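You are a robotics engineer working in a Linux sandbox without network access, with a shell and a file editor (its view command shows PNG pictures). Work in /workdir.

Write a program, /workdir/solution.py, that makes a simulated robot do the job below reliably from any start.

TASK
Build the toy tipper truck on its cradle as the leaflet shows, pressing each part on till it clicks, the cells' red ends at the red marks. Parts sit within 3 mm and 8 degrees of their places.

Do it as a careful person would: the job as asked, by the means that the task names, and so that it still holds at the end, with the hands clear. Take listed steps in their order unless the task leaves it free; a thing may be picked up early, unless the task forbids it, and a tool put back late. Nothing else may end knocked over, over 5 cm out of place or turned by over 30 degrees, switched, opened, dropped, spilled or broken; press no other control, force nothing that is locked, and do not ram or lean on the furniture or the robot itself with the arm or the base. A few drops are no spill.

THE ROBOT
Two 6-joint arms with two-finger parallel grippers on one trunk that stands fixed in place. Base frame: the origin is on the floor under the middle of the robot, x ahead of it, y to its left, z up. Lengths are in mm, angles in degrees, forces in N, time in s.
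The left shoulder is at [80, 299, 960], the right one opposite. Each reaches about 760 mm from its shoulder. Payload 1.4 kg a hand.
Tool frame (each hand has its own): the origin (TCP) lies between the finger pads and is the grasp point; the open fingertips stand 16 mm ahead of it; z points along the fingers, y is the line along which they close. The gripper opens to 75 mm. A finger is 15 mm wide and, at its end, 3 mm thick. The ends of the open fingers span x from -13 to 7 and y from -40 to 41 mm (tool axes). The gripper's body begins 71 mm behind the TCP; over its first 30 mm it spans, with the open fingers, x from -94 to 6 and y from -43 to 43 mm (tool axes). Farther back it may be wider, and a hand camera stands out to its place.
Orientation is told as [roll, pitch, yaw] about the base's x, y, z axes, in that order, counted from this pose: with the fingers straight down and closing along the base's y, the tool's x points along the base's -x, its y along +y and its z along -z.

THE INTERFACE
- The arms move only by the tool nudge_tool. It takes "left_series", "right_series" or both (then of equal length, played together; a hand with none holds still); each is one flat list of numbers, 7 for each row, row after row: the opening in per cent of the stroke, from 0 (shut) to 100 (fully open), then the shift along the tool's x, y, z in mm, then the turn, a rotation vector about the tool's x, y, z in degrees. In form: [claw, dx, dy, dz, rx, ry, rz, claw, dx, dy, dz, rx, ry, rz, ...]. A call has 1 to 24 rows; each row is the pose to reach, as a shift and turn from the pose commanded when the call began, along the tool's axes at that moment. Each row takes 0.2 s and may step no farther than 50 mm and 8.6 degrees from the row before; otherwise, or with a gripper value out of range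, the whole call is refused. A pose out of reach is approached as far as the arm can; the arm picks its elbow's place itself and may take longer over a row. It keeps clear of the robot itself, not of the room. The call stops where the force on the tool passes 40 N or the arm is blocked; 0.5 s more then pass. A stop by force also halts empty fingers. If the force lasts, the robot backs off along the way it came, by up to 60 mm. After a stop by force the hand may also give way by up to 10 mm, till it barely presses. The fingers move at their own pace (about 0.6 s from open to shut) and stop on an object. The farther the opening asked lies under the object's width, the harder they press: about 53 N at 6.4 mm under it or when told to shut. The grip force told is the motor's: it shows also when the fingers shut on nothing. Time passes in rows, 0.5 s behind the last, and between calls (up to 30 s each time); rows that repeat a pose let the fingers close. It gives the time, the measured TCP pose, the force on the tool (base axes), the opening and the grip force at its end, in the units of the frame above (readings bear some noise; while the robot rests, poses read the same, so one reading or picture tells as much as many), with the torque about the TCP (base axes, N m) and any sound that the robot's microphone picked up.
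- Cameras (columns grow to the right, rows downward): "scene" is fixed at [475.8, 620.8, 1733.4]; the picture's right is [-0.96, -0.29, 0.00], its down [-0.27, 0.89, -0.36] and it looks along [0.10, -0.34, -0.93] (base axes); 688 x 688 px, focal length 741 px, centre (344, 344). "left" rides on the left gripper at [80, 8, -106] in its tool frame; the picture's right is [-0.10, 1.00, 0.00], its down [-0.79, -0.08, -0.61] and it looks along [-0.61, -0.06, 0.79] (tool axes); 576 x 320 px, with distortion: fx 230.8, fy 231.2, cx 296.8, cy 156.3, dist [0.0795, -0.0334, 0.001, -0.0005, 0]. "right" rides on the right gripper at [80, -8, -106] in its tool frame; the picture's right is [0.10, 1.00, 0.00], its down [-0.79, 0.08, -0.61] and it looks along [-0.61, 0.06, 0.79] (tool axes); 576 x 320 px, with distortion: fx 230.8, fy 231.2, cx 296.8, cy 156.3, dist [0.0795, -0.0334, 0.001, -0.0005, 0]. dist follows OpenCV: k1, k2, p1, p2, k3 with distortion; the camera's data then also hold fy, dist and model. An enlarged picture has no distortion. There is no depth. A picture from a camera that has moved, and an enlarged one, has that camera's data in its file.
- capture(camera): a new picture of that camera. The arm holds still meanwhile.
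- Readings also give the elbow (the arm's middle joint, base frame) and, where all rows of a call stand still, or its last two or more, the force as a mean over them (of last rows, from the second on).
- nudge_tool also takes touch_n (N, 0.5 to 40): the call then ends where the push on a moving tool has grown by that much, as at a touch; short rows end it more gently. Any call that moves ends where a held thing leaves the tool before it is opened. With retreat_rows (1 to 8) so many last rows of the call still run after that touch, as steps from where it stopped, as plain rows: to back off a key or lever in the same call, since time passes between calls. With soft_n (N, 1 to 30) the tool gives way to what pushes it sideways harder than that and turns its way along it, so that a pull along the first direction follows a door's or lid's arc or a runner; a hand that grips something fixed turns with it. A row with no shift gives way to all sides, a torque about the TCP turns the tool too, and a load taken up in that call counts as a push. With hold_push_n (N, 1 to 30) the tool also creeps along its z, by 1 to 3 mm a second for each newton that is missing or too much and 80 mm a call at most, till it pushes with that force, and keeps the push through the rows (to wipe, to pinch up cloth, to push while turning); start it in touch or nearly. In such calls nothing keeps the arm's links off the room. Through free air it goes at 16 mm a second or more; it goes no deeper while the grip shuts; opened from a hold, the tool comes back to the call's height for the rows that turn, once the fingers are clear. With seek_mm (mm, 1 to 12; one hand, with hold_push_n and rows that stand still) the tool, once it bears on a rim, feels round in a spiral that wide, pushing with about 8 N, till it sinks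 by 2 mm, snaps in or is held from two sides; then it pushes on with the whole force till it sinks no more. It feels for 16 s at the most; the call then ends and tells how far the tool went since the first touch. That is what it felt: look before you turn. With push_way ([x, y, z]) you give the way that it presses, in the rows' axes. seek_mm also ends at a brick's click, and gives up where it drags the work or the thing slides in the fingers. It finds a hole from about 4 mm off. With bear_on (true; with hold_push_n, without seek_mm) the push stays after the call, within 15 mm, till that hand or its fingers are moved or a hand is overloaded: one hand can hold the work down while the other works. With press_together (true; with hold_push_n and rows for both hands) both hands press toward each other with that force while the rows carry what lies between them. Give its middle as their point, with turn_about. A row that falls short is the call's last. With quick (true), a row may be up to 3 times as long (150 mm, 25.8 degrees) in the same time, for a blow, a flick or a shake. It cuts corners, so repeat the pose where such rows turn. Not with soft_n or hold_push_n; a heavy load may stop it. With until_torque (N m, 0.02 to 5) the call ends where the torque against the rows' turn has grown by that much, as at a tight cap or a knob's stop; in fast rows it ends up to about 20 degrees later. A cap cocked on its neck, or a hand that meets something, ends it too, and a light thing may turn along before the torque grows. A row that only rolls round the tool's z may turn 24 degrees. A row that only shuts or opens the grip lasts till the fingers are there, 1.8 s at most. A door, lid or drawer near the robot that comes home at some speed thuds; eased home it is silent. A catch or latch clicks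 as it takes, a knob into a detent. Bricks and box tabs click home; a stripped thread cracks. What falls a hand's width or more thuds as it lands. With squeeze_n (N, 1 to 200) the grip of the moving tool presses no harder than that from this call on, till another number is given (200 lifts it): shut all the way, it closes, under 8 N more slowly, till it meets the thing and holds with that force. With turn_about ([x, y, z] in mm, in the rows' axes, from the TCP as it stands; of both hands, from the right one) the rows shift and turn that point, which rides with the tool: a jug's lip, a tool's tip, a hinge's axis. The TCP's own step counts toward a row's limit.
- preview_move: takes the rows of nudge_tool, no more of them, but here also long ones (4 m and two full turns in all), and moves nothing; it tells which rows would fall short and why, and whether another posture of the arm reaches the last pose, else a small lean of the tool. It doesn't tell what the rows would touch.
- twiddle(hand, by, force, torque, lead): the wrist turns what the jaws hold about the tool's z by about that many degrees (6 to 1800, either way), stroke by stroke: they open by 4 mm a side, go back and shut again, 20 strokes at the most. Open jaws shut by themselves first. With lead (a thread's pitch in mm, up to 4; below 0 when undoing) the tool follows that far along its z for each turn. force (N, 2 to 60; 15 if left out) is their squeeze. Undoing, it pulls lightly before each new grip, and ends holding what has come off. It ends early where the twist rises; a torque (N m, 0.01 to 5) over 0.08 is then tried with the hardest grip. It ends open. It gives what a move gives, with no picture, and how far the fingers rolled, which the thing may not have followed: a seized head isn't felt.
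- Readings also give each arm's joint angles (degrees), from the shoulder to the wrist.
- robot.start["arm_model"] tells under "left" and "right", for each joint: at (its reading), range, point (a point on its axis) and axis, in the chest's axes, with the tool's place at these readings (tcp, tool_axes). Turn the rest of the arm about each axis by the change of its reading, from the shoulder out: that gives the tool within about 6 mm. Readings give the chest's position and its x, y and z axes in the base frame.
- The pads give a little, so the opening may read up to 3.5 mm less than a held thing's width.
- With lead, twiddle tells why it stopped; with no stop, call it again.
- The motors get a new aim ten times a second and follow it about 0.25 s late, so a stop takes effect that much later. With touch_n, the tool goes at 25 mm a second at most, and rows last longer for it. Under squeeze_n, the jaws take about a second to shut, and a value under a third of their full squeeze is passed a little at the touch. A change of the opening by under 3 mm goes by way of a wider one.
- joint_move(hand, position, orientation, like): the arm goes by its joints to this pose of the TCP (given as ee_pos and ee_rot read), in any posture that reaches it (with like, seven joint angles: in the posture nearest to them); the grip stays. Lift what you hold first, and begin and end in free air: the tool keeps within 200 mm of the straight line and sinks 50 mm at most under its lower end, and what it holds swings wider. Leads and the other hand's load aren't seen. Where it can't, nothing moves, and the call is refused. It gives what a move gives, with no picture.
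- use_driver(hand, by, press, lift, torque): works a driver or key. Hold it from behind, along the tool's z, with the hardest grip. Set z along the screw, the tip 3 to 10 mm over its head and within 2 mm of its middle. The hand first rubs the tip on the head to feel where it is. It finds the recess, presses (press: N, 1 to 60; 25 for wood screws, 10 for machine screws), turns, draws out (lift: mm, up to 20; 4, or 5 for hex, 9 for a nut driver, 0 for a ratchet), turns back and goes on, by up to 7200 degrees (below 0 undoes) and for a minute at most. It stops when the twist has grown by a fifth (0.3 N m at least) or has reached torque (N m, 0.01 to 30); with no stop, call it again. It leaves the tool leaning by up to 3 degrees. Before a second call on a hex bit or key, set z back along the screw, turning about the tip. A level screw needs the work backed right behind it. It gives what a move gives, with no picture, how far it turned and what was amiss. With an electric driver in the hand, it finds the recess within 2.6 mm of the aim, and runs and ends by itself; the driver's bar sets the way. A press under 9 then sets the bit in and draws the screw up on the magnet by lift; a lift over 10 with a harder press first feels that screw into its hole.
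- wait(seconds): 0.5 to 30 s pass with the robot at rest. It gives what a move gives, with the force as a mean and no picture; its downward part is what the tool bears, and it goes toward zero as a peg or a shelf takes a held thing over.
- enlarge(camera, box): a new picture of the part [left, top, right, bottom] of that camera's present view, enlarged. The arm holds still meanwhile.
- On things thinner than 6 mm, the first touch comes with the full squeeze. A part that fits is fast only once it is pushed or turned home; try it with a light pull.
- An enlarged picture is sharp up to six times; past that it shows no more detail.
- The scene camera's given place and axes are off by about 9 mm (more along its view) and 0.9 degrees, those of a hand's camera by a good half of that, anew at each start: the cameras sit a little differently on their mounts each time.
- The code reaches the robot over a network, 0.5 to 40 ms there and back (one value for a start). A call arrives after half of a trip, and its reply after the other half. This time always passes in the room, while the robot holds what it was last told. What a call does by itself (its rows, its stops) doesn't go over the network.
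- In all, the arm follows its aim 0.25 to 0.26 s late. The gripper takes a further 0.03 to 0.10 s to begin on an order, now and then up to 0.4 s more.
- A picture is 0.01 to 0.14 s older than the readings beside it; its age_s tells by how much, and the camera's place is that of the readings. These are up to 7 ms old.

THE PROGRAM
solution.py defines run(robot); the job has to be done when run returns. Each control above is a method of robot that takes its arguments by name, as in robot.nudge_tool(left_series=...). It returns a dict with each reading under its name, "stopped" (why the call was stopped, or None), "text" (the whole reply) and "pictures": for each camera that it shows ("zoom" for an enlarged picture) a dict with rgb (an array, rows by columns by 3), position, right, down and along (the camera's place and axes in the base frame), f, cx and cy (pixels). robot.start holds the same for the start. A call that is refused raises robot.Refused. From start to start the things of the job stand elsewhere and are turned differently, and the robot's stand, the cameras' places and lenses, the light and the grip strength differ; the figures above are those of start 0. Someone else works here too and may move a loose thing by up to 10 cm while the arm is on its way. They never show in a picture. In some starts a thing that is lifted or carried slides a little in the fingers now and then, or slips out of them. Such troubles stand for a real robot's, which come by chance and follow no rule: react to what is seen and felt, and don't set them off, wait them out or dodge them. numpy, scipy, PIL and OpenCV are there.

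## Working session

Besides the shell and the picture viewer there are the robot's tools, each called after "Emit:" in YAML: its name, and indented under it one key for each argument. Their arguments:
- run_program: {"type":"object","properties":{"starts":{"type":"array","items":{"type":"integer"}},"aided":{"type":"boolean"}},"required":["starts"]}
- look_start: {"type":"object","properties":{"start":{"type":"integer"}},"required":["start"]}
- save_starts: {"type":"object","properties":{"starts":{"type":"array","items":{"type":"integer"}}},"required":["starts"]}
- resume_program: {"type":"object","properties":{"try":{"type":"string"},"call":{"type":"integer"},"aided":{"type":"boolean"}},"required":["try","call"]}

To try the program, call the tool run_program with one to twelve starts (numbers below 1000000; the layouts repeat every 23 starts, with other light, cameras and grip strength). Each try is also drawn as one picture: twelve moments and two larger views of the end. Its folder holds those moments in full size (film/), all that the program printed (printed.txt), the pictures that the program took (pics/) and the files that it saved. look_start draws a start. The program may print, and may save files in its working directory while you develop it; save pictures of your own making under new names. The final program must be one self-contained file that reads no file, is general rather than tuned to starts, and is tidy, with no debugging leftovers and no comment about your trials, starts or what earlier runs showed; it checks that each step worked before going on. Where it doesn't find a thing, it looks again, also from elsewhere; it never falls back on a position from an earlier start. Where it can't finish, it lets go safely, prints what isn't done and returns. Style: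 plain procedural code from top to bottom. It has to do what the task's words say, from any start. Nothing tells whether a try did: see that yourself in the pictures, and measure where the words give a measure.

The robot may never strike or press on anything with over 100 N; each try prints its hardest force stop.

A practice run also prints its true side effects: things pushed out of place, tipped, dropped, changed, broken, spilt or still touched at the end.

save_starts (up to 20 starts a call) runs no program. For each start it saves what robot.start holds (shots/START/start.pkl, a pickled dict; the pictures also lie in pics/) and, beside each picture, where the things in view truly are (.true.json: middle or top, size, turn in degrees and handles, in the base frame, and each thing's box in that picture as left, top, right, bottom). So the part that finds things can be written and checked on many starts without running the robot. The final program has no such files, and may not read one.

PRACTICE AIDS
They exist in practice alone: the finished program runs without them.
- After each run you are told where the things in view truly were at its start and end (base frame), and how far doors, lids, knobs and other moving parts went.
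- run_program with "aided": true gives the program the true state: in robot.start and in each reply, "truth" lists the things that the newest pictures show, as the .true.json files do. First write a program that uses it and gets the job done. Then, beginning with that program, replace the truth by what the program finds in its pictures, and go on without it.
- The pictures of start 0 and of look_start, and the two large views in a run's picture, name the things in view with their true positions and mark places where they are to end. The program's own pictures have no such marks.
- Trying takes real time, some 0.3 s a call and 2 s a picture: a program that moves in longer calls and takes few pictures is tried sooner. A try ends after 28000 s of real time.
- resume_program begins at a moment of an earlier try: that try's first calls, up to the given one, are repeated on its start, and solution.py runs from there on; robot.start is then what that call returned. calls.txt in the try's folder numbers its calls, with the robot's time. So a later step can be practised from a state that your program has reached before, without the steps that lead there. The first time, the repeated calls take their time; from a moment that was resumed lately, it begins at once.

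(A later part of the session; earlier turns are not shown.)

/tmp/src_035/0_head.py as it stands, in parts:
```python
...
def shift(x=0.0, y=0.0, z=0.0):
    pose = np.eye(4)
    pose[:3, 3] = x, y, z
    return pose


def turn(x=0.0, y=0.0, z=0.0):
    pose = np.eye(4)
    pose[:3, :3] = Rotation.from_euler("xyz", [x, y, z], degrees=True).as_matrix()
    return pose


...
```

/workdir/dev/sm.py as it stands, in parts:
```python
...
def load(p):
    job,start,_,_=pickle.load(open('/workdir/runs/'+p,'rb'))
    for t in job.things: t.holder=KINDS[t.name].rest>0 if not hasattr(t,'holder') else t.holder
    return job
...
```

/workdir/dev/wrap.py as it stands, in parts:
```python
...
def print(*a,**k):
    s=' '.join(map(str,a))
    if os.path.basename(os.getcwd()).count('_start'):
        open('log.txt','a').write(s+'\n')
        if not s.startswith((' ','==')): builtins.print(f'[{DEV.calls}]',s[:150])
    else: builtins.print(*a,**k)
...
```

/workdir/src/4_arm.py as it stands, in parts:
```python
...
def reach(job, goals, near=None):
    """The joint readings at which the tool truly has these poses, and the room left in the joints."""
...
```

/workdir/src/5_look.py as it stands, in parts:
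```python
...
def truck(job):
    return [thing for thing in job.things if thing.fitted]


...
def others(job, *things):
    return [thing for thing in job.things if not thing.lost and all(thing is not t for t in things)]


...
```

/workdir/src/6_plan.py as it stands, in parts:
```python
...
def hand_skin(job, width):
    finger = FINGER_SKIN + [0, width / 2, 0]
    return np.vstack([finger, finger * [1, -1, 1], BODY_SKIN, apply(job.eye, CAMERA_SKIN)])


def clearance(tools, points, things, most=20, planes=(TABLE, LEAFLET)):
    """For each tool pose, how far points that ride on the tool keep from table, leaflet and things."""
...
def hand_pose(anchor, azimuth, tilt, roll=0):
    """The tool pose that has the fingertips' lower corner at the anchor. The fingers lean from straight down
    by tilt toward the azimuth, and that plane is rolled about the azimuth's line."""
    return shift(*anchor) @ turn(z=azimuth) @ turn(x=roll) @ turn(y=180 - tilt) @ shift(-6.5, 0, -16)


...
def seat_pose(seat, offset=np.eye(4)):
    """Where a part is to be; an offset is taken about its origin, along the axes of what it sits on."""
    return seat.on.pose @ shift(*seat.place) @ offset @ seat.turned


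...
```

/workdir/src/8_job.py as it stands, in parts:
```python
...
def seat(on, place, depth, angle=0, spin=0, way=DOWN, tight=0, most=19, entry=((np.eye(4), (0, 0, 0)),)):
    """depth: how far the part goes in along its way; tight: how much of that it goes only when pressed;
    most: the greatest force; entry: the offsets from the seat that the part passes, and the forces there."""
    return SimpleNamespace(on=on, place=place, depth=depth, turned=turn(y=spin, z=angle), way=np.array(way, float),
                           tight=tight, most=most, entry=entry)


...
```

```bash
cd /workdir; cat src/7_survey.py; cat dev/x3.py dev/wrap.py dev/f1.py dev/plans.py dev/r.py
```

```text
# ---------------------------------------------------------------- finding the things on the table

TABLE_HEIGHTS = (750, 800, 700, 850, 650)
WORK_AREA = np.mgrid[-380:351:4, -260:81:4, 0:1].reshape(3, -1).T
WIDE_AREA = np.mgrid[-400:421:3, -290:141:3, 0:1].reshape(3, -1).T
PLAINEST_FIRST = ("cell", "bed", "cab", "cover", "beacon", "axle", "chassis", "wheel", "gearbox")
ASIDE_OF_TABLE = shift(150, 520, 1000) @ turn(z=60) @ turn(y=180)


def new_thing(name, pose=None):
    """A thing of the job. Without a pose it counts as lost till it is found."""
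    return SimpleNamespace(name=name, pose=pose, home=pose, lost=pose is None, fitted=False, taken=False,
                           sought=False)


def balance_colours(job, view, camera):
    spots = np.array([spot for _, spot in KINDS["cradle"].spots])
    shown = spots[in_sight(view, spots, [view.hand])]
    if len(shown):
        job.balance[camera] = CRADLE_COLOUR / np.median(view.rgb[cells_of(view, project(view, shown))], 0).clip(60)


def find_cradle(job):
    """Find the cradle with the scene camera and make its frame the one that places are told in."""
    view = make_view(job.robot.capture(camera="scene")["pictures"]["scene"])
    places = np.mgrid[150:900:5, -500:1000:5, 0:1].reshape(3, -1).T
    places = places[length(places[:, :2] - job.arm.points[0, :2]) < 780]
    found = (pose for height in TABLE_HEIGHTS
             for score, pose in detect_upright(view, "cradle", places + [0, 0, height], 1) if score > 1.12)
    pose, job.scene = next(found, None), view.pose
    if pose is None:
        raise Trouble("the cradle doesn't show")
    if apply(inv(pose), job.arm.points[0])[1] > 0:
        pose = pose @ turn(z=180)
    view = look(job, corners([new_thing("cradle", pose)], 40), "scene")
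    sight = apply(inv(pose), view.pose[:3, 3])
    spread = np.diag([3.0, 3, 0, 0, 0, 2])
    spread[:3, 2] = 25 * sight / length(sight)
    job.base = inv(fit([(KINDS["cradle"].form, view)], pose, spread[:, [0, 1, 2, 5]]).pose)
    job.scene = view.pose = job.base @ view.pose
    view.hand = (view.hand[0], tool_pose(job))
    balance_colours(job, view, "scene")
    job.things[0].pose, job.things[0].lost, job.things[0].fitted = np.eye(4), False, True


def best_way_round(view, name, pose, spread):
    """Fit a thing as it is thought to lie and turned round: the best score of edges and colours, and that pose."""
    middle = shift(*KINDS[name].middle)
    angles = dict(cover=(0, 90), cab=(0, 90, 180, 270), wheel=(0,)).get(name, range(0, KINDS[name].period, 180))
    fits = [fit([(KINDS[name].form, view)], pose @ middle @ turn(z=angle) @ inv(middle), spread) for angle in angles]
    score, pose = max(((f.share + colour_share(view, KINDS[name], f.pose), f.pose) for f in fits), key=lambda pair: pair[0])
    return score, right_way_round(view, pose) if name == "wheel" else pose


def bearing(job, place):
    """The direction from the shoulder to a place."""
    x, y, _ = place - apply(job.base, job.arm.points[0])
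    return np.degrees(np.arctan2(y, x))


def facing_out(job, name, pose):
    """A pose, spun to suit the arm if it is that of a round thing whose axis stands upright."""
    if not on_end(name, pose):
        return pose
    x, y, _ = pose[:3, HANDLES[name][0][0]]
    return pose @ spun(name, (bearing(job, pose[:3, 3]) + 90 - np.degrees(np.arctan2(y, x))) * pose[2, AXES[name]].round())


def note_pose(job, thing, pose):
    """Take a thing as found. Where it is found first is its home."""
    thing.pose, thing.lost = facing_out(job, thing.name, pose), False
    if thing.home is None:
        thing.home = thing.pose.copy()


def spot(job, view, camera, thing):
    """Look for a lost thing in a view of the table, and make sure of it in a closer one."""
    places = WORK_AREA + [0, 0, KINDS[thing.name].rest]
    for other in (other for other in others(job) if other.name != "holder"):
        local, size = apply(inv(other.pose), places), KINDS[other.name]
        places = places[((local < size.low - 6) | (local > size.high + 6))[:, :2].any(1)]
    best, found = 1.0, None
    for _, pose in detect_upright(block(job, view, []), thing.name, places, 3):
        close = look(job, corners([new_thing(thing.name, pose)], 20), camera)
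        score, pose = best_way_round(close, thing.name, pose, (2, 2, 0, 0, 0, 3 * (KINDS[thing.name].period > 1)))
        best, found = (score, pose) if score > best else (best, found)
        if best > 1.2:
            break
    if found is not None:
        note_pose(job, thing, found)


def spot_lost(job, camera):
    view = look(job, WORK_AREA, camera)
    for thing in sorted((t for t in job.things if t.lost), key=lambda t: PLAINEST_FIRST.index(t.name)):
        spot(job, view, camera, thing)


def step_aside(job):
    travel(job, solve(job.arm, ASIDE_OF_TABLE, job.joints)[0])


def survey(job):
    """Find the lost things: with the scene camera, and failing that with the hand's, from several places."""
    step_aside(job)
    spot_lost(job, "scene")
    for anchor, azimuth, tilt in (((30, -190, 130), 110, 5), ((-110, -130, 130), 150, 25), ((200, -130, 130), 90, 0)):
        if any(thing.lost for thing in job.things):
            hover(job, hand_pose(anchor, azimuth, tilt))
            spot_lost(job, "left")


def note_table(job, thing):
    """Keep a picture of the table with a thing blotted out, to tell later where that thing has got to."""
    step_aside(job)
    view = look(job, WIDE_AREA, "scene")
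    job.before = view.rgb.astype(np.float32)
    if not thing.lost:
        cv2.fillConvexPoly(job.before, cv2.convexHull(project(view, corners([thing])).astype(np.int32)), (-99,) * 3)


def changes(job, view):
    """Masks of the largest patches in which a view differs from the picture that was kept."""
    gain = np.median((view.rgb + 1.0) / (job.before.clip(0) + 1))
    difference = abs(cv2.GaussianBlur(view.rgb - gain * job.before, (0, 0), 1)).max(2)
    mask = cv2.morphologyEx(np.uint8(difference > 9 + 3 * np.median(difference)), cv2.MORPH_OPEN, np.ones((3, 3)))
    count, labels = cv2.connectedComponents(cv2.dilate(mask, np.ones((13, 13))))
    patches = [mask * (labels == label) for label in range(1, count)]
    return sorted((patch for patch in patches if patch.sum() > 30), key=lambda patch: -int(patch.sum()))[:4]


def look_at_change(job, view, patch):
    """A close view of a patch of change, with no edges but those in it."""
    pixels = np.argwhere(patch)[:, ::-1]
    rays = np.c_[(np.vstack([pixels.min(0) - 10, pixels.max(0) + 10]) - view.centre) / view.f, np.ones(2)]
    close = look(job, apply(view.pose, 1000 * rays), "scene")
    scale = close.f / view.f
    mask = cv2.warpAffine(patch, np.c_[scale * np.eye(2), close.centre - scale * (view.centre - 0.5)], close.size)
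    close.maps["change"] = mask > 0
    inside = cv2.dilate(mask, np.ones((int(6 * scale),) * 2))[cells_of(close, close.places)] > 0
    set_edges(close, close.places[inside], close.angles[inside], close.strengths[inside])
    return close


def relief(job):
    """A function that tells how high the known things reach at places on the table."""
    def cells(points):
        return tuple(np.moveaxis(points[..., :2] / 2 + 350, -1, 0).astype(int).clip(0, 699))

    tops = np.zeros((700, 700))
    for other in others(job):
        points = apply(other.pose, skin(KINDS[other.name].form.solids, 1.5))
        np.maximum.at(tops, cells(points), points[:, 2])
    return lambda points: tops[cells(points)]


def come_to_rest(ground, body, places):
    """Places for the middle of a body of points, each brought to the height at which it rests on the ground."""
    return np.c_[places[:, :2], (ground(places[:, None] + 0.85 * body) - body[:, 2]).max(1)]


def fallen_poses(view, name, ground):
    """Turns that a fallen thing may have, each with the places near a change where it would rest on the ground."""
    floor = WIDE_AREA + ground(WIDE_AREA)[:, None] * [0, 0, 1]
    area = WIDE_AREA[np.any([shows(view, "change", floor + [0, 0, height]) for height in (7, 16, 28, 44)], 0)]
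    leaning = dict(cell=[(0, y) for y in range(-24, 25, 12)], wheel=[(x, 0) for x in range(0, 91, 15)])
    points = np.random.default_rng(0).permutation(KINDS[name].skin)[:200]
    for lie in leaning.get(name, [UPRIGHT] + LIES.get(name, [])):
        for angle in range(0, 1 if on_end(name, turn(*lie)) else 360, 12):
            turned = turn(z=angle) @ turn(*lie) @ shift(*-KINDS[name].middle)
            yield turned, come_to_rest(ground, apply(turned, points), area)


def likely_poses(thing, seats, ground):
    """Where a lost thing is apt to be: in a seat, or straight under the place where it was last."""
    poses = [shift(*-2 * seat.way) @ seat_pose(seat) for seat in seats]
    if thing.pose is not None:
        middle = middle_of(thing)
        place = come_to_rest(ground, apply(thing.pose, KINDS[thing.name].skin) - middle, middle[None])[0]
        poses.append(shift(*place - middle) @ thing.pose)
    return poses


def fit_fallen(job, view, name, pose, ground, spread):
    """The score and the pose of a fit that lets a thing lean. What nearly lies flat on the table is made to,
    and what leans on nothing or lies in the leaflet scores less."""
    sort = KINDS[name]
    axes = np.diag(np.array(freedom(name, 0, 7), float))
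    axes[:3, :3] = pose[:3, :3].T * spread
    result = fit([(sort.form, view)], pose, axes[:, axes.any(0)], pose @ shift(*sort.middle))
    score = result.share * result.count / (result.count + 50) + 0.6 * colour_share(view, fallen(name), result.pose)
    thing = new_thing(name, result.pose)
    flat, middle = lying(name, lie_of(thing)), middle_of(thing)
    flat = turn(z=heading(thing.pose @ inv(flat))) @ flat
    floor = ground(middle + 0.7 * apply(flat, sort.skin)).max()
    height = floor + apply(flat, sort.middle)[2]
    score -= 0.3 * (clearance(thing.pose[None], sort.skin, [], 0, [LEAFLET])[0] < -24)
    if floor < 8 and length(gap(thing.pose, flat)[3:]) < 9 and abs(height - middle[2]) < 10:
        sight = view.pose[:3, 3] - middle
        x, y, _ = middle + sight * (height - middle[2]) / sight[2]
        return score + 0.06, shift(x, y, floor) @ flat
    return score - 0.25 * (clearance(thing.pose[None], sort.skin, others(job), 6, [LEAFLET])[0] > 5), thing.pose


def spot_fallen(job, view, thing, ground, poses):
    """Scored poses, from the best down, for a thing that lies about at one of these in a view of a change."""
    poses = [pose for pose in poses if shows(view, "change", apply(pose, KINDS[thing.name].skin)).mean() > 0.1]
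    return sorted((fit_fallen(job, view, thing.name, pose, ground, (3, 3, 1.5)) for pose in poses),
                  key=lambda result: -result[0])


def look_over(job, points):
    """Go to where the hand's camera sees the most of these points, and give its view from there."""
    middle = points.mean(0)
    ways = np.array(list(product((55, 85, 115), (-40, 0, 40), (-30, 0, 30), (-15, 5, 25, 45))))
    tools = np.array([shift(*middle) @ turn(z=bearing(job, middle) + aside) @ hand_pose((ahead, 0, height), 0, tilt)
                      for height, aside, ahead, tilt in ways])
    marks = rate(job, None, tools, np.full(len(tools), STROKE), 0).clip(max=4) - length(ways - [55, 0, 0, 15]) / 300
    view = make_view(job.robot.start["pictures"]["left"])
    for k in np.flatnonzero(marks > 0):
        view.pose, view.hand = tools[k] @ job.eye, (hand_shape(STROKE), tools[k])
        marks[k] += 3 * len(in_sight(view, points, block(job, view, []).blockers)) / len(points)
    jaws(job, STROKE)
    travel(job, joints_for(job, tools[marks.argmax()]))
    locate_hand(job, look(job, corners(truck(job))))
    view = look(job, np.vstack([points + way for way in 20 * np.vstack([np.eye(3), -np.eye(3)])]))
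    view.maps["change"] = np.ones(view.rgb.shape[:2], bool)
    return view


def make_sure(job, close, thing, ground, guesses):
    """The best score and pose for a thing by both cameras, once the scene camera has made its guesses."""
    view = look_over(job, np.vstack([apply(pose, KINDS[thing.name].skin[::5]) for _, pose in guesses[:8]]))
    more = detect(view, fallen(thing.name), fallen_poses(close, thing.name, ground), 8, 0.3)
    results = []
    for score, pose in guesses[:8] + spot_fallen(job, close, thing, ground, more)[:6]:
        second, seen = fit_fallen(job, view, thing.name, pose, ground, (4, 4, 4))
        results.append((score + second, seen, view) if second > 0.6 else (score + 0.6, pose, close))
    score, pose, view = max(results, key=lambda result: result[0])
    return score, right_way_round(view, pose) if thing.name == "wheel" else pose


def seek(job, thing, seats):
    """Find a thing that fell or was moved: among what has changed on the table, or else anywhere."""
    step_aside(job)
    view, ground, finds = look(job, WIDE_AREA, "scene"), relief(job), []
    for patch in changes(job, view):
        close = look_at_change(job, view, patch)
        if len(close.places) > 30:
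            poses = detect(close, fallen(thing.name), fallen_poses(close, thing.name, ground), 10, 0.3)
            guesses = spot_fallen(job, close, thing, ground, poses + likely_poses(thing, seats, ground))
            finds += [(close, guesses)] * bool(guesses and guesses[0][0] > 0.55)
    best, found = 1.3, None
    for close, guesses in sorted(finds, key=lambda find: -find[1][0][0]):
        if best < 1.75:
            score, pose = make_sure(job, close, thing, ground, guesses)
            best, found = (score, pose) if score > best else (best, found)
    if found is None:
        return survey(job)
    note_pose(job, thing, found)
    thing.sought = True


def find_hand(job):
    """Learn how the hand truly stands by looking at the cradle from several sides."""
    job.errors, job.doubt, seen = np.zeros(18), first_doubt(job), 0
    for anchor, azimuth, tilt in (((40, -80, 150), 115, 15), ((40, -30, 100), 75, 40),
                                  ((0, -10, 110), 110, 25), ((-15, -5, 110), 180, 35)):
        hover(job, hand_pose(anchor, azimuth, tilt))
        view = look(job, corners(truck(job), 10 if seen else 60))
        if locate_hand(job, view):
            if not seen and len(truck(job)) == 1:
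                balance_colours(job, view, "left")
            seen += 1
    if seen < 2:
        raise Trouble("the hand's camera doesn't see the cradle")
def traced(name,after):
    f=globals()[name]
    def g(job,*a,**k):
        n=DEV.calls;t=time.time();r=f(job,*a,**k);s=after(job,r,DEV.calls-n,*a)
        if s: print(f' {name}[{DEV.calls}]',s,f'{time.time()-t:.0f}s' if time.time()-t>8 else '')
        return r
    globals()[name]=g
def gdesc(G):
    z=G[:3,2];y=G[:3,1];az=np.degrees(np.arctan2(-y[0],y[1]));return f'N {apply(G,[6.5,0,16])} az {az:.0f} tilt {np.degrees(np.arctan2(z[0]*np.cos(np.radians(az))+z[1]*np.sin(np.radians(az)),-z[2])):.0f}'
traced('choose_grip',lambda job,r,n,t,s:f'{t.name} at {middle_of(t)} h {heading(t.pose):.0f} up {t.pose[2,:3]}: '+(gdesc(r[0]) if lie_of(t)==UPRIGHT else 'W '+gdesc(t.pose@r[0]))+f' lie {r[2]}')
traced('grasp',lambda job,r,n,t,G,w,s:f'{r} width {job.width} '+(f'in hand {to_six(job.in_hand@G)} q {job.joints}' if r else ''))
traced('lift',lambda job,r,n:n>1 and 'drawn out')
traced('draw_near',lambda job,r,n:'done')
traced('set_down',lambda job,r,n,s,l:f'{l} tool {gdesc(tool_pose(job))}')
traced('offer',lambda job,r,n,s,a:f'{n} calls aside {a} miss {gap(r[0],tool_pose(job))} q {job.joints}')
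traced('press',lambda job,r,n,g,l,f:DEV.verbose and f'F {np.array(f)} off {-gap(g,tool_pose(job))} read {job.force}')
traced("press_home",lambda job,r,n,s,g,l:f'clicked {job.clicked} read {job.force}')
traced('how_far_out',lambda job,r,n,s:f'{r:.1f}')
traced('poke',lambda job,r,n,s:f'clicked {job.clicked}')
traced('review',lambda job,r,n,t:f'lost {t.lost} off {min((gap(t.pose,seat_pose(s)) for s in seats_for(job,t)),key=length)}')
traced('go_in',lambda job,r,n,s,g,l:f'off {-gap(g,tool_pose(job))[:3]}')
def true_rel(job,name):
    DEV.calls+=1;T=[(true_pose(t),t['tilt']) for t in job.robot.r.capture(camera='scene').get('truth',[]) if t['name'].split()[-1] in KINDS]
    c=[(p,k) for (n,p),k in T if n=='chassis']
    if c: print('  TRUE chassis',to_six(c[0][0])[[0,1,2,5]],c[0][1],[(n,str(to_six(inv(c[0][0])@p)[[0,1,2,5]]),k) for (n,p),k in T if n==name and p[2,3]>35])
_mount=mount
def mount(job,t):
    try: _mount(job,t)
    finally:
        if job.robot.start.get('truth'): true_rel(job,t.name)
        checkpoint(job,t.name+str(sum(o.fitted and o.name==t.name for o in job.things)))
def part(job,n,k=0): return [t for t in job.things if t.name==n][k]
_bw=best_way_round
def best_way_round(view,name,pose,spread):
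    r=_bw(view,name,pose,spread);print(f' spot {name} {r[0]:.2f} {r[1][:2,3]} h {heading(r[1]):.0f}');return r
_run=run
_ready=get_ready
def get_ready(job): _ready(job);checkpoint(job,'ready')
def resume(robot,path):
    job=restore(robot,path);take_readings(job,robot.start)
    try: build_truck(job)
    except Trouble as e: print(e)
    leave(job)

def whats_true(job,name):
    if not job.robot.start.get('truth'): return []
    DEV.calls+=1;T=[t for t in job.robot.r.capture(camera='scene').get('truth',[])+(DEV.truth or []) if t['name'].endswith(name)]
    return sorted({(tuple(apply(inv(WB0),t['centre']).round().tolist()),round(wrap(t['yaw']+135)),t['tilt']) for t in T})
_seek=seek
def seek(job,t,seats):
    t0=time.time();_seek(job,t,seats)
    print(f'  SEEK[{DEV.calls}] {t.name} lost {t.lost} at {middle_of(t)} up {t.pose[2,:3]} h {heading(t.pose):.0f} {time.time()-t0:.0f}s TRUE',[w for w in whats_true(job,t.name) if all(length(middle_of(o)-w[0])>9 for o in others(job,t) if o.name==t.name)])
    checkpoint(job,f'seek{DEV.calls}')
_ch=changes
def changes(job,view):
    R=_ch(job,view);im=view.rgb.copy()
    for p in R:
        cv2.drawContours(im,cv2.findContours(p.astype(np.uint8),cv2.RETR_LIST,cv2.CHAIN_APPROX_NONE)[0],-1,(255,0,255),1)
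    cv2.imwrite(f'ch{DEV.calls:04d}.jpg',im[...,::-1]);print(' changes',[int(p.sum()) for p in R]);return R
_sf=spot_fallen
def spot_fallen(job,view,thing,ground,poses):
    t=time.time();DEV.quiet=True;R=_sf(job,view,thing,ground,poses);DEV.quiet=False
    if R:
        print(f' spot_fallen[{DEV.calls}]',[f'{s:.2f} {apply(p,KINDS[thing.name].middle).round()} {p[2,:3]}' for s,p in R[:2]])
        overlay(view,[(KINDS[thing.name].form,R[0][1])],f'sf{DEV.calls:04d} {R[0][0]:.2f}')
    return R
_lo=look_over
def look_over(job,thing):
    DEV.over=_lo(job,thing);print(' look_over',gdesc(tool_pose(job)));return DEV.over
_ms=make_sure
def make_sure(job,close,thing,ground,guesses):
    t=time.time();_ff=fit_fallen
    def ff(job,view,name,pose,ground,spread):
        DEV.quiet=True;r=_ff(job,view,name,pose,ground,spread)
        if spread[2]==4: print(f'  o0 second {r[0]:.2f} {apply(r[1],KINDS[name].middle).round()} {r[1][2,:3]} h {heading(r[1]):.0f}')
        return r
    globals()['fit_fallen']=ff
    try: s,p=_ms(job,close,thing,ground,guesses)
    finally: globals()['fit_fallen']=_ff;DEV.quiet=False
    r=job.robot;job.robot=None;b=job.before;job.before=None
    pickle.dump((job,close,DEV.over,thing,guesses,DEV.truth),open(f'ms{DEV.calls:04d}.pk','wb'));job.robot=r;job.before=b
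    print(f' make_sure[{DEV.calls}] {s:.2f} {apply(p,KINDS[thing.name].middle).round()} up {p[2,:3]} {time.time()-t:.0f}s')
    overlay(DEV.over,[(KINDS[thing.name].form,p)],f'ms{DEV.calls:04d} {s:.2f}')
    return s,p
import pickle,time,os,copy
np.set_printoptions(suppress=True,precision=1,linewidth=220)
WB0=shift(601,175.8,748)@turn(z=-135)
DEV=SimpleNamespace(calls=0,pics=0,job=None,overlays=True,verbose=True,last=None,t0=time.time(),truth=None,log=[],quiet=False,cap=1e9)
import builtins
def print(*a,**k):
    s=' '.join(map(str,a))
    if os.path.basename(os.getcwd()).count('_start'):
        open('log.txt','a').write(s+'\n')
        if not s.startswith((' ','==')): builtins.print(f'[{DEV.calls}]',s[:150])
    else: builtins.print(*a,**k)
class Proxy:
    def __init__(s,r): s.r=r;s.start=r.start;s.Refused=r.Refused
    def __getattr__(s,n):
        def f(**k):
            DEV.calls+=1
            if DEV.calls>DEV.cap: DEV.cap=1e9;raise TimeoutError('cap')
            o=getattr(s.r,n)(**k)
            if 'truth' in o: DEV.truth=o['truth']
            t=[l for l in o['text'].split('\n') if not l.startswith(('left_','right_','clock','chest','left joints','right joints','truth','stops so far'))]
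            if n not in('enlarge','capture') and (t or o['stopped']): print(f'  [{DEV.calls}]',(' | '.join(t) or o['stopped'])[:400])
            return o
        return f
def overlay(view,items,name,gamma=.7):
    im=(255*(view.rgb/255.)**gamma).astype(np.uint8)
    for form,pose in items:
        p,a=visible_edges(form,pose,view)
        if len(p)<5: continue
        px,an=image_edges(view,apply(pose,p),a@pose[:3,:3].T);n,m,ap=match_edges(view,px,an)
        for q,ok in zip(px,(abs(m)<1)&(ap<2.5)):
            x,y=int(q[0]),int(q[1]);im[y:y+2,x:x+2]=(0,255,0) if ok else (255,0,255)
    cv2.putText(im,name,(4,14),0,.5,(255,255,0),1);cv2.imwrite(name.split()[0]+'.jpg',im[...,::-1])
_fit=fit
def fit(sights,pose,spread,pivot=None):
    import sys
    t=time.time();r=_fit(sights,pose,spread,pivot);who=sys._getframe(1).f_code.co_name
    if who not in('detect_upright','<listcomp>','best_way_round') and not DEV.quiet:
        DEV.pics+=1;d=gap(r.pose@inv(pose)@(pose if pivot is None else pivot),pose if pivot is None else pivot)
        if DEV.verbose: print(f'  o{DEV.pics:03d} {who} share {r.share:.2f} n {r.count} d {d} {time.time()-t:.1f}s')
        if DEV.overlays: overlay(sights[-1][1],[(sights[-1][0],r.pose)],f'o{DEV.pics:03d} {who} {r.share:.2f}')
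    return r
def true_pose(t):
    n=t['name'].split()[-1];K=KINDS[n]
    p=shift(*apply(inv(WB0),t['centre']))@turn(z=t['yaw']+135)@shift(*-(K.low+K.high)/2)
    return n,p
def show_truth(job,*names):
    DEV.calls+=1;T=job.robot.r.capture(camera='scene').get('truth',[])
    for t in T:
        if t['name'].split()[-1] not in KINDS: continue
        n,p=true_pose(t)
        if n in names: print('  TRUE',n,p[:3,3],wrap(t['yaw']+135),'tilt',t['tilt'])
def snap(job,name,pt=None,w=115):
    c=job.robot.start['pictures']['scene'];d=apply(WB0,tool_pose(job)[:3,3] if pt is None else pt)-c['position']
    x,y=c['cx']+c['f']*(d@c['right'])/(d@c['along']),c['cy']+c['f']*(d@c['down'])/(d@c['along'])
    cv2.imwrite(name+'.jpg',job.robot.enlarge(camera='scene',box=[int(x-w/2),int(y-w/2),int(x+w/2),int(y+w/2)])['pictures']['zoom']['rgb'][...,::-1])
def checkpoint(job,name):
    r=job.robot;job.robot=None;pickle.dump((job,r.start,DEV.calls,DEV.pics),open(f'ck_{name}.pkl','wb'));job.robot=r
    print(f'== CK {name} call {DEV.calls} clock {job.reply["clock"]} real {time.time()-DEV.t0:.0f}')
def restore(robot,path):
    job,start,DEV.calls,DEV.pics=pickle.load(open('/workdir/runs/'+path,'rb'));job.robot=Proxy(robot);job.robot.start=start
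    return job
def aided_things(T):
    out=[SimpleNamespace(name='cradle',pose=np.eye(4),fitted=True)]
    for t in T:
        if t['name'].split()[-1] not in KINDS: continue
        n,p=true_pose(t);p[2,3]=KINDS[n].rest;out.append(SimpleNamespace(name=n,pose=p,fitted=False))
    return out
import traceback
START=int(os.path.basename(os.getcwd()).split('_start')[-1]) if '_start' in os.getcwd() else -1
PLAN=PLANS.get(START,{})
DEV.mode=None;DEV.rng=np.random.default_rng(START%1000+7*SEED)
def force_drop(job,where):
    t=job.held
    if t and DEV.mode==where:
        DEV.mode=None;print(f'FORCED DROP {t.name} {where} at',middle_of(new_thing(t.name,tool_pose(job)@job.in_hand)))
        job.robot.nudge_tool(left_series=[min(100,(job.width+9)/.75),0,0,0,0,0,0]*2) if job.width>20 else job.robot.nudge_tool(left_series=[(job.width+9)/.75,0,0,0,0,0,0]*2)
        jaws(job,0)
_offer=offer
def offer(job,seat,aside):
    DEV.offering=True
    try: r=_offer(job,seat,aside)
    finally: DEV.offering=False
    force_drop(job,'seat');return r
DEV.offering=False
_approach=approach
def approach(job,goal,offset):
    force_drop(job,'lift')
    if job.held and DEV.offering and DEV.mode=='way':
        mid=(reach(job,shift(z=25)@goal)[0]+raised(job,job.joints,50))/2;travel(job,mid);force_drop(job,'way')
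    _approach(job,goal,offset)
    if job.held and DEV.offering:
        force_drop(job,'above')
        if DEV.mode=='near':
            travel(job,reach(job,shift(*DEV.rng.uniform((-18,-28,4),(18,6,15)))@tool_pose(job),job.joints)[0]);force_drop(job,'near')
def build_truck(job):
    for name in PLAN.get('parts',PARTS):
        name,_,DEV.mode=name.partition(':')
        if DEV.calls>PLAN.get('cap',900): break
        DEV.cap=DEV.calls+PLAN.get('each',220)
        loose = [thing for thing in job.things if thing.name == name and not thing.fitted and not getattr(thing,'skip',0)]
        t=min(loose, key=lambda thing: np.inf if thing.lost else thing.pose[:2, 3] @ [0.1, 1])
        try: mount(job,t)
        except Exception as e:
            DEV.cap=1e9;print('FAILED',name,repr(e));t.skip=1
            if not isinstance(e,(Trouble,TimeoutError)): print(' '+traceback.format_exc())
            if not PLAN and isinstance(e,(Trouble,TimeoutError)): raise Trouble('stop')
            job.held=None;job.clicked=False
            with suppress(Trouble): recover(job,[])
            w=[w for w in whats_true(job,t.name) if all(length(middle_of(o)-w[0])>9 for o in others(job,t) if o.name==t.name)]
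            if w: t.pose,t.lost=shift(*w[0][0])@turn(z=w[0][1])@turn(x=w[0][2]-90*(name=='wheel'))@shift(*-KINDS[name].middle),False
            if name=='chassis': break
        DEV.cap=1e9
_cg=choose_grip
def choose_grip(job,t,seats):
    try: return _cg(job,t,seats)
    except Trouble:
        checkpoint(job,f'stuck{DEV.calls}');t.stuck=getattr(t,'stuck',0)+1
        if t.stuck>1: raise TimeoutError('stuck')
        raise
SEED=1
PLANS={71:dict(parts='chassis axle:near gearbox cell:above cover:above cab:above beacon:above bed:above'.split(),cap=750,each=200)}
def run(robot): _run(Proxy(robot))
```

```bash
cd /workdir; cat /tmp/wh.py; cat lg.sh; ls runs | tail -30; python3 /tmp/wh.py runs/035* | head -80
```

```text
import re,glob,sys
for f in sorted(sum([glob.glob(f'/workdir/runs/{p}*/log.txt') for p in sys.argv[1:]],[])):
    run=f.split('/')[-2];cur=None;out=''
    for l in open(f):
        m=re.match(r' choose_grip\[\d+\] (\w+)',l)
        if m: cur=m.group(1);tilt=re.search(r'tilt (-?\d+)',l).group(1)
        if cur!='wheel': continue
        m=re.match(r' offer\[(\d+)\].*q \[ *([-\d.]+) +([-\d.]+) +([-\d.]+)',l)
        if m:
            if out: print(out)
            q=[float(x) for x in m.groups()[1:]];k=('far' if q[2]<62 else 'near')+('R' if (q[0]<14.5 if q[2]<62 else q[2]<80) else 'F')
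            out=f'{k:5s} {run[1:3]}/{run[9:]:2s} t{tilt} e{q[2]:.0f}'
        if not out: continue
        m=re.match(r' go_in\[\d+\] off \[(.*?)\]',l)
        if m: out+=' in('+' '.join(m.group(1).split())+')'
        if 'heard' in l: out+=' *'+l.split('heard:')[1].strip()
        m=re.match(r' press\[\d+\] F \[(.*?)\] off \[(.*?)\] read \[(.*?)\]',l)
        if m: out+=f" F{abs(float(m.group(1).split()[1])):.0f}({' '.join(m.group(2).split()[:3])}|{abs(float(m.group(3).split()[1])):.0f})"
        m=re.match(r' how_far_out\[\d+\] ([\d.]+)',l)
        if m: out+=' OUT '+m.group(1)
        if l.startswith(('== CK',' review',' set_down')): print(out);out=''
    if out: print(out)
#!/bin/bash
# lg.sh RUN [from-pattern] [lines] : log without fit lines ; V=1 keeps them
f=/workdir/runs/$1/log.txt
if [ -n "$V" ]; then c="cat"; else c="grep -v ^..o[0-9]"; fi
if [ -n "$2" ]; then $c $f | grep -A${3:-40} -m1 -e "$2" | cut -c1-190; else $c $f | cut -c1-190; fi
030_start9
031_start1
031_start3
031_start5
031_start9
032_start5
033_start1
033_start26
033_start28
033_start9
034_start1
034_start25
034_start49
034_start51
035_start10
035_start11
035_start2
035_start4
035_start6
035_start7
035_start71
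035_start8
036_start10
036_start4
036_start7
036_start8
037_start10
037_start4
037_start6
037_start7
```

```bash
cd /workdir; python3 /tmp/wh.py 035 034 033 | sort | cut -c1-260
```

```text
farF  33/28 t28 e48
farF  33/28 t28 e49
farF  33/9  t24 e57 in(-0.5 0.2 0.5) F3(0.1 -7.5 -0.7|5) *snap F6(0.4 -4.5 -1.1|6)
farF  34/1  t24 e50 in(-0.3 0.7 1.1) F3(0.3 -3.1 -0.8|2) *snap F6(0.8 -6.3 -0.5|7)
farF  34/51 t32 e59 in(0.3 0.3 0.1) F3(-0.1 -4.4 -0.8|4) *snap F6(-0.3 -3.8 -0.8|8)
farF  34/51 t32 e60
farF  35/10 t24 e44 in(0.4 0.7 0.9) F3(-0.4 -8. -0.2|5) *snap F6(0.7 -4.8 -0.4|6)
farF  35/11 t24 e54 in(-1.4 1.1 1.4) F3(-0.7 -1.3 -0.2|2) *snap F6(-0.4 -7.4 -1.3|5)
farF  35/2  t24 e47 in(-1.1 2.2 3.4) F3(0.1 -9.1 1.|1) *snap F6(0. -3.9 1.5|8)
farF  35/6  t24 e48 in(-0.9 0.7 1.2) F3(-0.9 -1.5 0.7|6) *snap F6(0.3 -7.9 -0.4|8)
farF  35/7  t24 e48 in(-1.1 1.2 1.3) F3(-0.6 -2.1 -0.2|4) *snap F6(0.2 -7.8 -0.8|6)
farF  35/8  t24 e53 in(0. 1.5 2.4) F3(-1.1 -0.6 3.7|5) *snap F6(-1.5 -8.6 1.4|5)
farR  33/9  t40 e44 in(-0.4 1.9 3.3) F3(-1.2 -5.7 0.9|0) *snap F6(-2.7 -4.9 3.1|8)
farR  34/1  t40 e48 in(-0.4 1.1 2.) F3(-2.1 -2.1 1.4|4) *snap F6(-3. -6.7 0.1|5)
farR  34/51 t40 e43
farR  35/10 t40 e40 in(-0.3 1.3 2.8) F3(-1. -0.2 3.9|6) F6(-1.6 0.1 3.9|5) OUT 9.6
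farR  35/10 t40 e40 in(-0.8 1.2 3.7) F3(-2.4 -1.7 5.3|4) F6(-3.2 -0. 6.3|8) OUT 9.7
farR  35/10 t40 e40 in(0.5 0.6 0.8) F3(-1.1 -1.1 1.|7) F6(-2.3 -6.4 1.1|6) *snap F10(-2.4 -5.4 1.3|11)
farR  35/11 t32 e40 in(-0.5 1.3 1.1) F3(-1.7 -4.1 -0.2|4) F6(-2.1 -3.7 3.4|7) F10(-2.8 -5.6 4.9|7) F14(-3.7 -8.7 6.6|10) OUT 3.9
farR  35/2  t40 e39 in(0.8 0.7 0.6) F3(-1.7 -4.1 0.2|5) F6(-2.7 -5.3 3.|3) *snap F10(-2.5 -7.1 1.9|10)
farR  35/6  t32 e61 in(0.4 -1.5 0.4) F3(-0.5 6.2 2.1|1) *snap F6(-0.8 1.6 1.4|9)
farR  35/6  t48 e45 in(2. 5.7 2.5) F3(0.4 -3.1 5.|0) F6(0.1 0.5 7.7|6) OUT 11.9
farR  35/6  t48 e50 in(2. 4.4 3.6) F3(1. -0.8 6.6|4) F6(-0.1 0. 8.4|5) OUT 13.1 in(0. -0.8 6.9) F0(1.4 -0.8 5.1|1)
farR  35/7  t40 e42 in(0.5 1.6 0.7) F3(-0.7 -2.9 -0.1|0) F6(-3.5 -2.9 0.2|7) F10(-3.1 -4.1 2.4|10) *snap, pop F14(-3.7 -9.2 0.5|14) OUT 0.8
farR  35/7  t40 e43 in(-0.6 0.3 1.7) F3(-1.4 -1.2 2.1|2) F6(-3. -0.3 3.|7) OUT 7.6
farR  35/8  t44 e46 in(-1.3 1. 3.3) F3(-3.2 -0.3 4.7|5) F6(-4.3 0.1 5.3|8) OUT 10.1
farR  35/8  t44 e58 in(0.6 1.7 0.8) F3(-1. -3. -1.7|3) *snap F6(-2.3 -7.1 -1.9|6)
nearF 33/28 t32 e98 in(-0.2 -0.3 0.6) F3(0.1 7.1 1.8|2) *snap F6(1. 3.3 2.4|10)
nearF 33/9  t36 e105 in(1.1 -2.1 -0.3) F3(2. 7.3 1.5|0) *snap F6(2.2 1.3 2.2|7)
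nearF 34/1  t36 e105 in(0.2 -0.9 0.) F3(0.9 6.2 1.|3) *snap F6(1.3 1.7 1.4|9)
nearF 34/51 t32 e98 in(0.5 -0.4 -0.2) *snap F3(0.7 7.3 3.3|2)
nearF 35/10 t36 e103 in(-0.6 -1.4 -0.7) F3(0.4 5.7 0.8|1) *snap F6(0.6 2.5 0.8|8)
nearF 35/11 t36 e107 in(-0.3 -1. -1.) F3(0.6 0.6 0.3|2) *snap F6(1.3 7.5 3.1|4)
nearF 35/2  t36 e103 in(0.1 -0.5 -0.3) F3(1.3 6.4 1.6|3) *snap F6(0.6 1.7 1.4|9)
nearF 35/6  t36 e100 in(0.7 -1.6 0.8) F3(0.8 6.4 1.7|2) *snap F6(0.8 2.8 1.5|8)
nearF 35/7  t36 e104 in(0.2 -0.1 0.2) F3(0.4 4.9 0.9|2) *snap F6(0.9 1.8 0.4|9)
nearF 35/8  t36 e105 in(0.4 -0.7 -0.8) F3(1. 0.4 0.|4) *snap F6(1.1 6.5 1.3|6)
nearR 33/1  t32 e70 in(0.5 -2.3 -1.2) F3(-0.1 1.4 0.5|4) *snap F6(-0.5 7.4 2.7|4)
nearR 33/28 t32 e65 in(16.5 -9.7 -18.9) F3(14.4 4.4 -18.7|0) F6(15.5 -0.1 -18.8|7) in(-0.4 -1. -1.5) F0(0.5 -3.1 -4.2|1)
nearR 33/28 t32 e67
nearR 33/9  t32 e68 in(0.5 -1.1 -1.2) F3(0.7 0.1 -0.6|5) F6(1.1 0. -0.1|8) OUT 8.4 *snap
nearR 34/1  t32 e70 in(0.7 -1.7 -1.1) F3(0.3 0.5 0.7|4) F6(0.3 -0. 1.2|8) OUT 7.9 *snap
nearR 34/51 t32 e67
nearR 34/51 t32 e67
nearR 34/51 t32 e67 in(-0.7 0.1 0.3) F3(0. 8. 2.1|2) *snap F6(0.4 4. 2.5|7)
nearR 35/10 t32 e67 in(0.3 -0.3 -0.2) F3(0.1 6.6 0.8|4) *snap F6(-0.2 2.8 1.6|9)
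nearR 35/11 t32 e71 in(0.4 -1.3 -0.4) F3(-0.3 1. 0.7|5) *snap F6(0.4 6.7 2.1|7)
nearR 35/2  t32 e66 in(0. -1. -0.8) F3(0.1 6.3 0.8|3) *snap F6(-0.4 2. 1.3|8)
nearR 35/7  t32 e68 in(-0. -1.3 -0.1) F3(0.9 6.7 1.3|2) *snap F6(0.8 2.3 1.8|9)
nearR 35/8  t32 e70 in(0.1 -0.4 -0.5) F3(0.2 7.9 2.5|3) *snap F6(1.3 3.3 2.5|6)
```

```bash
cd /workdir; cat dev/sm.py; ls runs/035_start10/*.pkl; cat > /tmp/fr.py <<'E'
exec(open('/workdir/dev/sm.py').read())
import sys
job=load('035_start10/ck_wheel2.pkl')
ch=[t for t in truck(job) if t.name=='chassis'][0]
w=[t for t in job.things if t.name=='wheel' and not t.fitted][0]
for back in (4,0,-3,-5.5,-8):
  for tilt in (28,32,36,40,44,48):
    out=''
    for spin in (0,-7,-11,-14,-18,-22):
        s=seat(ch,(-62,37,10),10,180,spin,(0,-1,0),tight=8,most=14)
        G=turn(z=-90)@hand_pose((-back,0,-5),0,tilt)
        T=seat_pose(s)@G
        q,room=reach(job,shift(0,15,0)@T)
        cl=min(clearance((shift(0,b,0)@T)[None],hand_skin(job,47),others(job,w),8)[0] for b in (0,14))
        out+=f' | e{q[2]:3.0f} w{q[4]:3.0f} r{room:3.0f} c{cl:4.1f}'
    print(f'{back:4} {tilt}',out)
E
python3 /tmp/fr.py
```

```text
import sys,pickle,time,subprocess
sys.path.insert(0,'/workdir')
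src=''.join(open(f).read() for f in sorted(__import__('glob').glob('/workdir/src/*.py')))
exec(src)
np.set_printoptions(suppress=True,precision=1,linewidth=200)
def load(p):
    job,start,_,_=pickle.load(open('/workdir/runs/'+p,'rb'))
    for t in job.things: t.holder=KINDS[t.name].rest>0 if not hasattr(t,'holder') else t.holder
    return job
def gdesc(G):
    z=G[:3,2];y=G[:3,1];az=np.degrees(np.arctan2(-y[0],y[1]));return f'N {apply(G,[6.5,0,16])} az {az:.0f} tilt {np.degrees(np.arctan2(z[0]*np.cos(np.radians(az))+z[1]*np.sin(np.radians(az)),-z[2])):.0f} yz {y[2]:.2f}'
runs/035_start10/ck_axle1.pkl
runs/035_start10/ck_beacon1.pkl
runs/035_start10/ck_bed1.pkl
runs/035_start10/ck_cab1.pkl
runs/035_start10/ck_cell1.pkl
runs/035_start10/ck_cell2.pkl
runs/035_start10/ck_chassis1.pkl
runs/035_start10/ck_cover1.pkl
runs/035_start10/ck_gearbox1.pkl
runs/035_start10/ck_ready.pkl
runs/035_start10/ck_wheel1.pkl
runs/035_start10/ck_wheel2.pkl
runs/035_start10/ck_wheel3.pkl
runs/035_start10/ck_wheel4.pkl
   4 28  | e149 w 73 r-99 c-0.2 | e 18 w 80 r-99 c 0.8 | e 18 w 84 r-99 c-0.2 | e 18 w 86 r-99 c-1.0 | e 27 w 89 r  5 c-1.0 | e 39 w 93 r 17 c-1.0
   4 32  | e 18 w 72 r-99 c-0.9 | e 18 w 78 r-99 c 0.4 | e 21 w 81 r -1 c-1.4 | e 34 w 83 r 12 c-1.1 | e 44 w 87 r 22 c-1.2 | e 51 w 90 r 29 c-1.2
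   4 36  | e 18 w 69 r-99 c-1.4 | e 30 w 75 r  8 c-0.1 | e 41 w 78 r 19 c-1.4 | e 47 w 81 r 25 c-1.4 | e 54 w 84 r 32 c-1.4 | e 59 w 87 r 37 c-1.4
   4 40  | e 24 w 67 r  2 c-1.3 | e 45 w 72 r 23 c-0.7 | e 52 w 75 r 30 c-1.2 | e 56 w 78 r 34 c-1.3 | e 61 w 81 r 39 c-1.3 | e 66 w 84 r 44 c-1.3
   4 44  | e 42 w 64 r 20 c-0.6 | e 54 w 70 r 32 c-0.4 | e 60 w 73 r 38 c-0.6 | e 63 w 75 r 41 c-0.9 | e 68 w 78 r 46 c-0.9 | e 72 w 81 r 49 c-1.1
   4 48  | e 52 w 62 r 30 c-0.9 | e 62 w 67 r 40 c-0.9 | e 66 w 70 r 44 c-0.9 | e 69 w 72 r 47 c-0.9 | e 73 w 75 r 51 c-2.3 | e 77 w 77 r 54 c-3.4
   0 28  | e147 w 73 r-99 c 3.0 | e 18 w 80 r-99 c 3.8 | e 18 w 84 r-99 c 3.0 | e 18 w 86 r-99 c 2.1 | e 18 w 90 r-99 c 1.2 | e 36 w 93 r 13 c-0.3
   0 32  | e 18 w 72 r-99 c 2.1 | e 18 w 78 r-99 c 2.3 | e 18 w 81 r-99 c 1.0 | e 30 w 83 r  8 c 1.1 | e 41 w 87 r 19 c 0.1 | e 48 w 90 r 26 c-0.7
   0 36  | e 18 w 70 r-99 c 1.3 | e 24 w 75 r  2 c 0.3 | e 38 w 78 r 16 c-1.3 | e 45 w 81 r 23 c-0.8 | e 52 w 84 r 29 c-1.2 | e 57 w 87 r 35 c-0.9
   0 40  | e 18 w 67 r-99 c 0.5 | e 42 w 72 r 20 c-0.0 | e 50 w 75 r 28 c-0.8 | e 54 w 78 r 32 c-0.4 | e 60 w 81 r 37 c-1.6 | e 64 w 84 r 42 c-1.3
   0 44  | e 40 w 64 r 17 c-0.3 | e 52 w 70 r 30 c-0.0 | e 58 w 73 r 36 c-1.2 | e 62 w 75 r 40 c-1.1 | e 66 w 78 r 44 c-0.7 | e 70 w 81 r 48 c-1.6
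   0 48  | e 50 w 62 r 28 c-1.0 | e 60 w 67 r 38 c-0.9 | e 65 w 70 r 42 c-1.3 | e 68 w 72 r 46 c-1.0 | e 72 w 75 r 49 c-1.3 | e 75 w 78 r 53 c-1.3
  -3 28  | e148 w 73 r-99 c 5.1 | e 18 w 80 r-99 c 4.0 | e 18 w 84 r-99 c 3.0 | e 18 w 86 r-99 c 3.2 | e 18 w 90 r-99 c 2.2 | e 32 w 93 r 10 c-0.3
  -3 32  | e 18 w 72 r-99 c 3.9 | e 18 w 78 r-99 c 3.2 | e 18 w 81 r-99 c 2.2 | e 25 w 84 r  3 c 3.2 | e 38 w 87 r 16 c 1.5 | e 46 w 90 r 24 c-0.6
  -3 36  | e 18 w 70 r-99 c 2.6 | e 18 w 75 r-99 c 2.0 | e 36 w 78 r 13 c 1.7 | e 43 w 81 r 21 c 0.9 | e 50 w 84 r 28 c-0.1 | e 56 w 87 r 34 c-0.2
  -3 40  | e 18 w 67 r-99 c 1.3 | e 40 w 73 r 18 c 0.2 | e 48 w 76 r 26 c-0.5 | e 53 w 78 r 31 c-0.3 | e 58 w 81 r 36 c-1.1 | e 63 w 84 r 41 c-1.3
  -3 44  | e 37 w 65 r 15 c 0.2 | e 51 w 70 r 29 c-0.3 | e 57 w 73 r 34 c-0.3 | e 60 w 75 r 38 c-1.7 | e 65 w 78 r 43 c-2.1 | e 69 w 81 r 47 c-2.0
  -3 48  | e 49 w 62 r 27 c-0.7 | e 59 w 67 r 37 c 0.7 | e 63 w 70 r 41 c-0.9 | e 67 w 72 r 44 c-1.1 | e 71 w 75 r 48 c-1.6 | e 74 w 78 r 52 c-2.4
-5.5 28  | e149 w 74 r-99 c 7.3 | e 18 w 81 r-99 c 4.7 | e 18 w 84 r-99 c 3.6 | e 18 w 86 r-99 c 3.9 | e 18 w 90 r-99 c 2.2 | e 29 w 93 r  7 c-0.3
-5.5 32  | e 18 w 72 r-99 c 6.1 | e 18 w 78 r-99 c 2.5 | e 18 w 81 r-99 c 1.7 | e 18 w 84 r -4 c 2.8 | e 36 w 87 r 14 c 1.5 | e 45 w 90 r 22 c-0.6
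-5.5 36  | e 18 w 70 r-99 c 4.8 | e 18 w 75 r-99 c 1.9 | e 33 w 78 r 11 c 1.9 | e 41 w 81 r 19 c 1.9 | e 48 w 84 r 26 c-0.1 | e 54 w 87 r 32 c 0.2
-5.5 40  | e 18 w 67 r-99 c 3.5 | e 38 w 73 r 16 c 2.3 | e 46 w 76 r 24 c 1.6 | e 51 w 78 r 29 c 0.6 | e 57 w 81 r 35 c-0.4 | e 62 w 84 r 40 c-1.1
-5.5 44  | e 35 w 65 r 13 c 2.2 | e 49 w 70 r 27 c 0.5 | e 55 w 73 r 33 c-0.2 | e 59 w 75 r 37 c-1.6 | e 64 w 78 r 42 c-1.2 | e 68 w 81 r 46 c-1.2
-5.5 48  | e 48 w 62 r 25 c 1.1 | e 58 w 67 r 35 c-0.1 | e 62 w 70 r 40 c-1.2 | e 66 w 72 r 43 c-3.3 | e 70 w 75 r 47 c-2.7 | e 73 w 78 r 51 c-2.3
  -8 28  | e138 w 74 r-99 c 8.0 | e 18 w 81 r-99 c 6.3 | e 18 w 84 r-99 c 4.8 | e 18 w 86 r-99 c 5.0 | e 18 w 90 r-99 c 2.9 | e 25 w 93 r  3 c-0.3
  -8 32  | e 18 w 72 r-99 c 7.3 | e 18 w 78 r-99 c 3.5 | e 18 w 81 r-99 c 2.5 | e 18 w 84 r-99 c 3.3 | e 33 w 87 r 11 c 0.6 | e 43 w 90 r 21 c-0.6
  -8 36  | e 18 w 70 r-99 c 5.6 | e 18 w 75 r-99 c 1.2 | e 30 w 79 r  8 c 1.3 | e 39 w 81 r 17 c 1.9 | e 47 w 84 r 25 c-0.1 | e 53 w 87 r 31 c 0.2
  -8 40  | e 18 w 67 r-99 c 3.7 | e 36 w 73 r 14 c 0.4 | e 45 w 76 r 23 c 1.5 | e 50 w 78 r 28 c 1.0 | e 56 w 81 r 34 c-0.4 | e 61 w 84 r 39 c-1.1
  -8 44  | e 33 w 65 r 11 c 3.6 | e 48 w 70 r 26 c 1.1 | e 54 w 73 r 32 c 0.7 | e 58 w 75 r 36 c 0.8 | e 63 w 78 r 41 c 0.3 | e 67 w 81 r 45 c-0.9
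  -8 48  | e 46 w 62 r 24 c 2.1 | e 57 w 67 r 34 c 0.6 | e 61 w 70 r 39 c-1.1 | e 65 w 72 r 42 c-1.3 | e 69 w 75 r 46 c-1.1 | e 72 w 78 r 50 c-0.8
```

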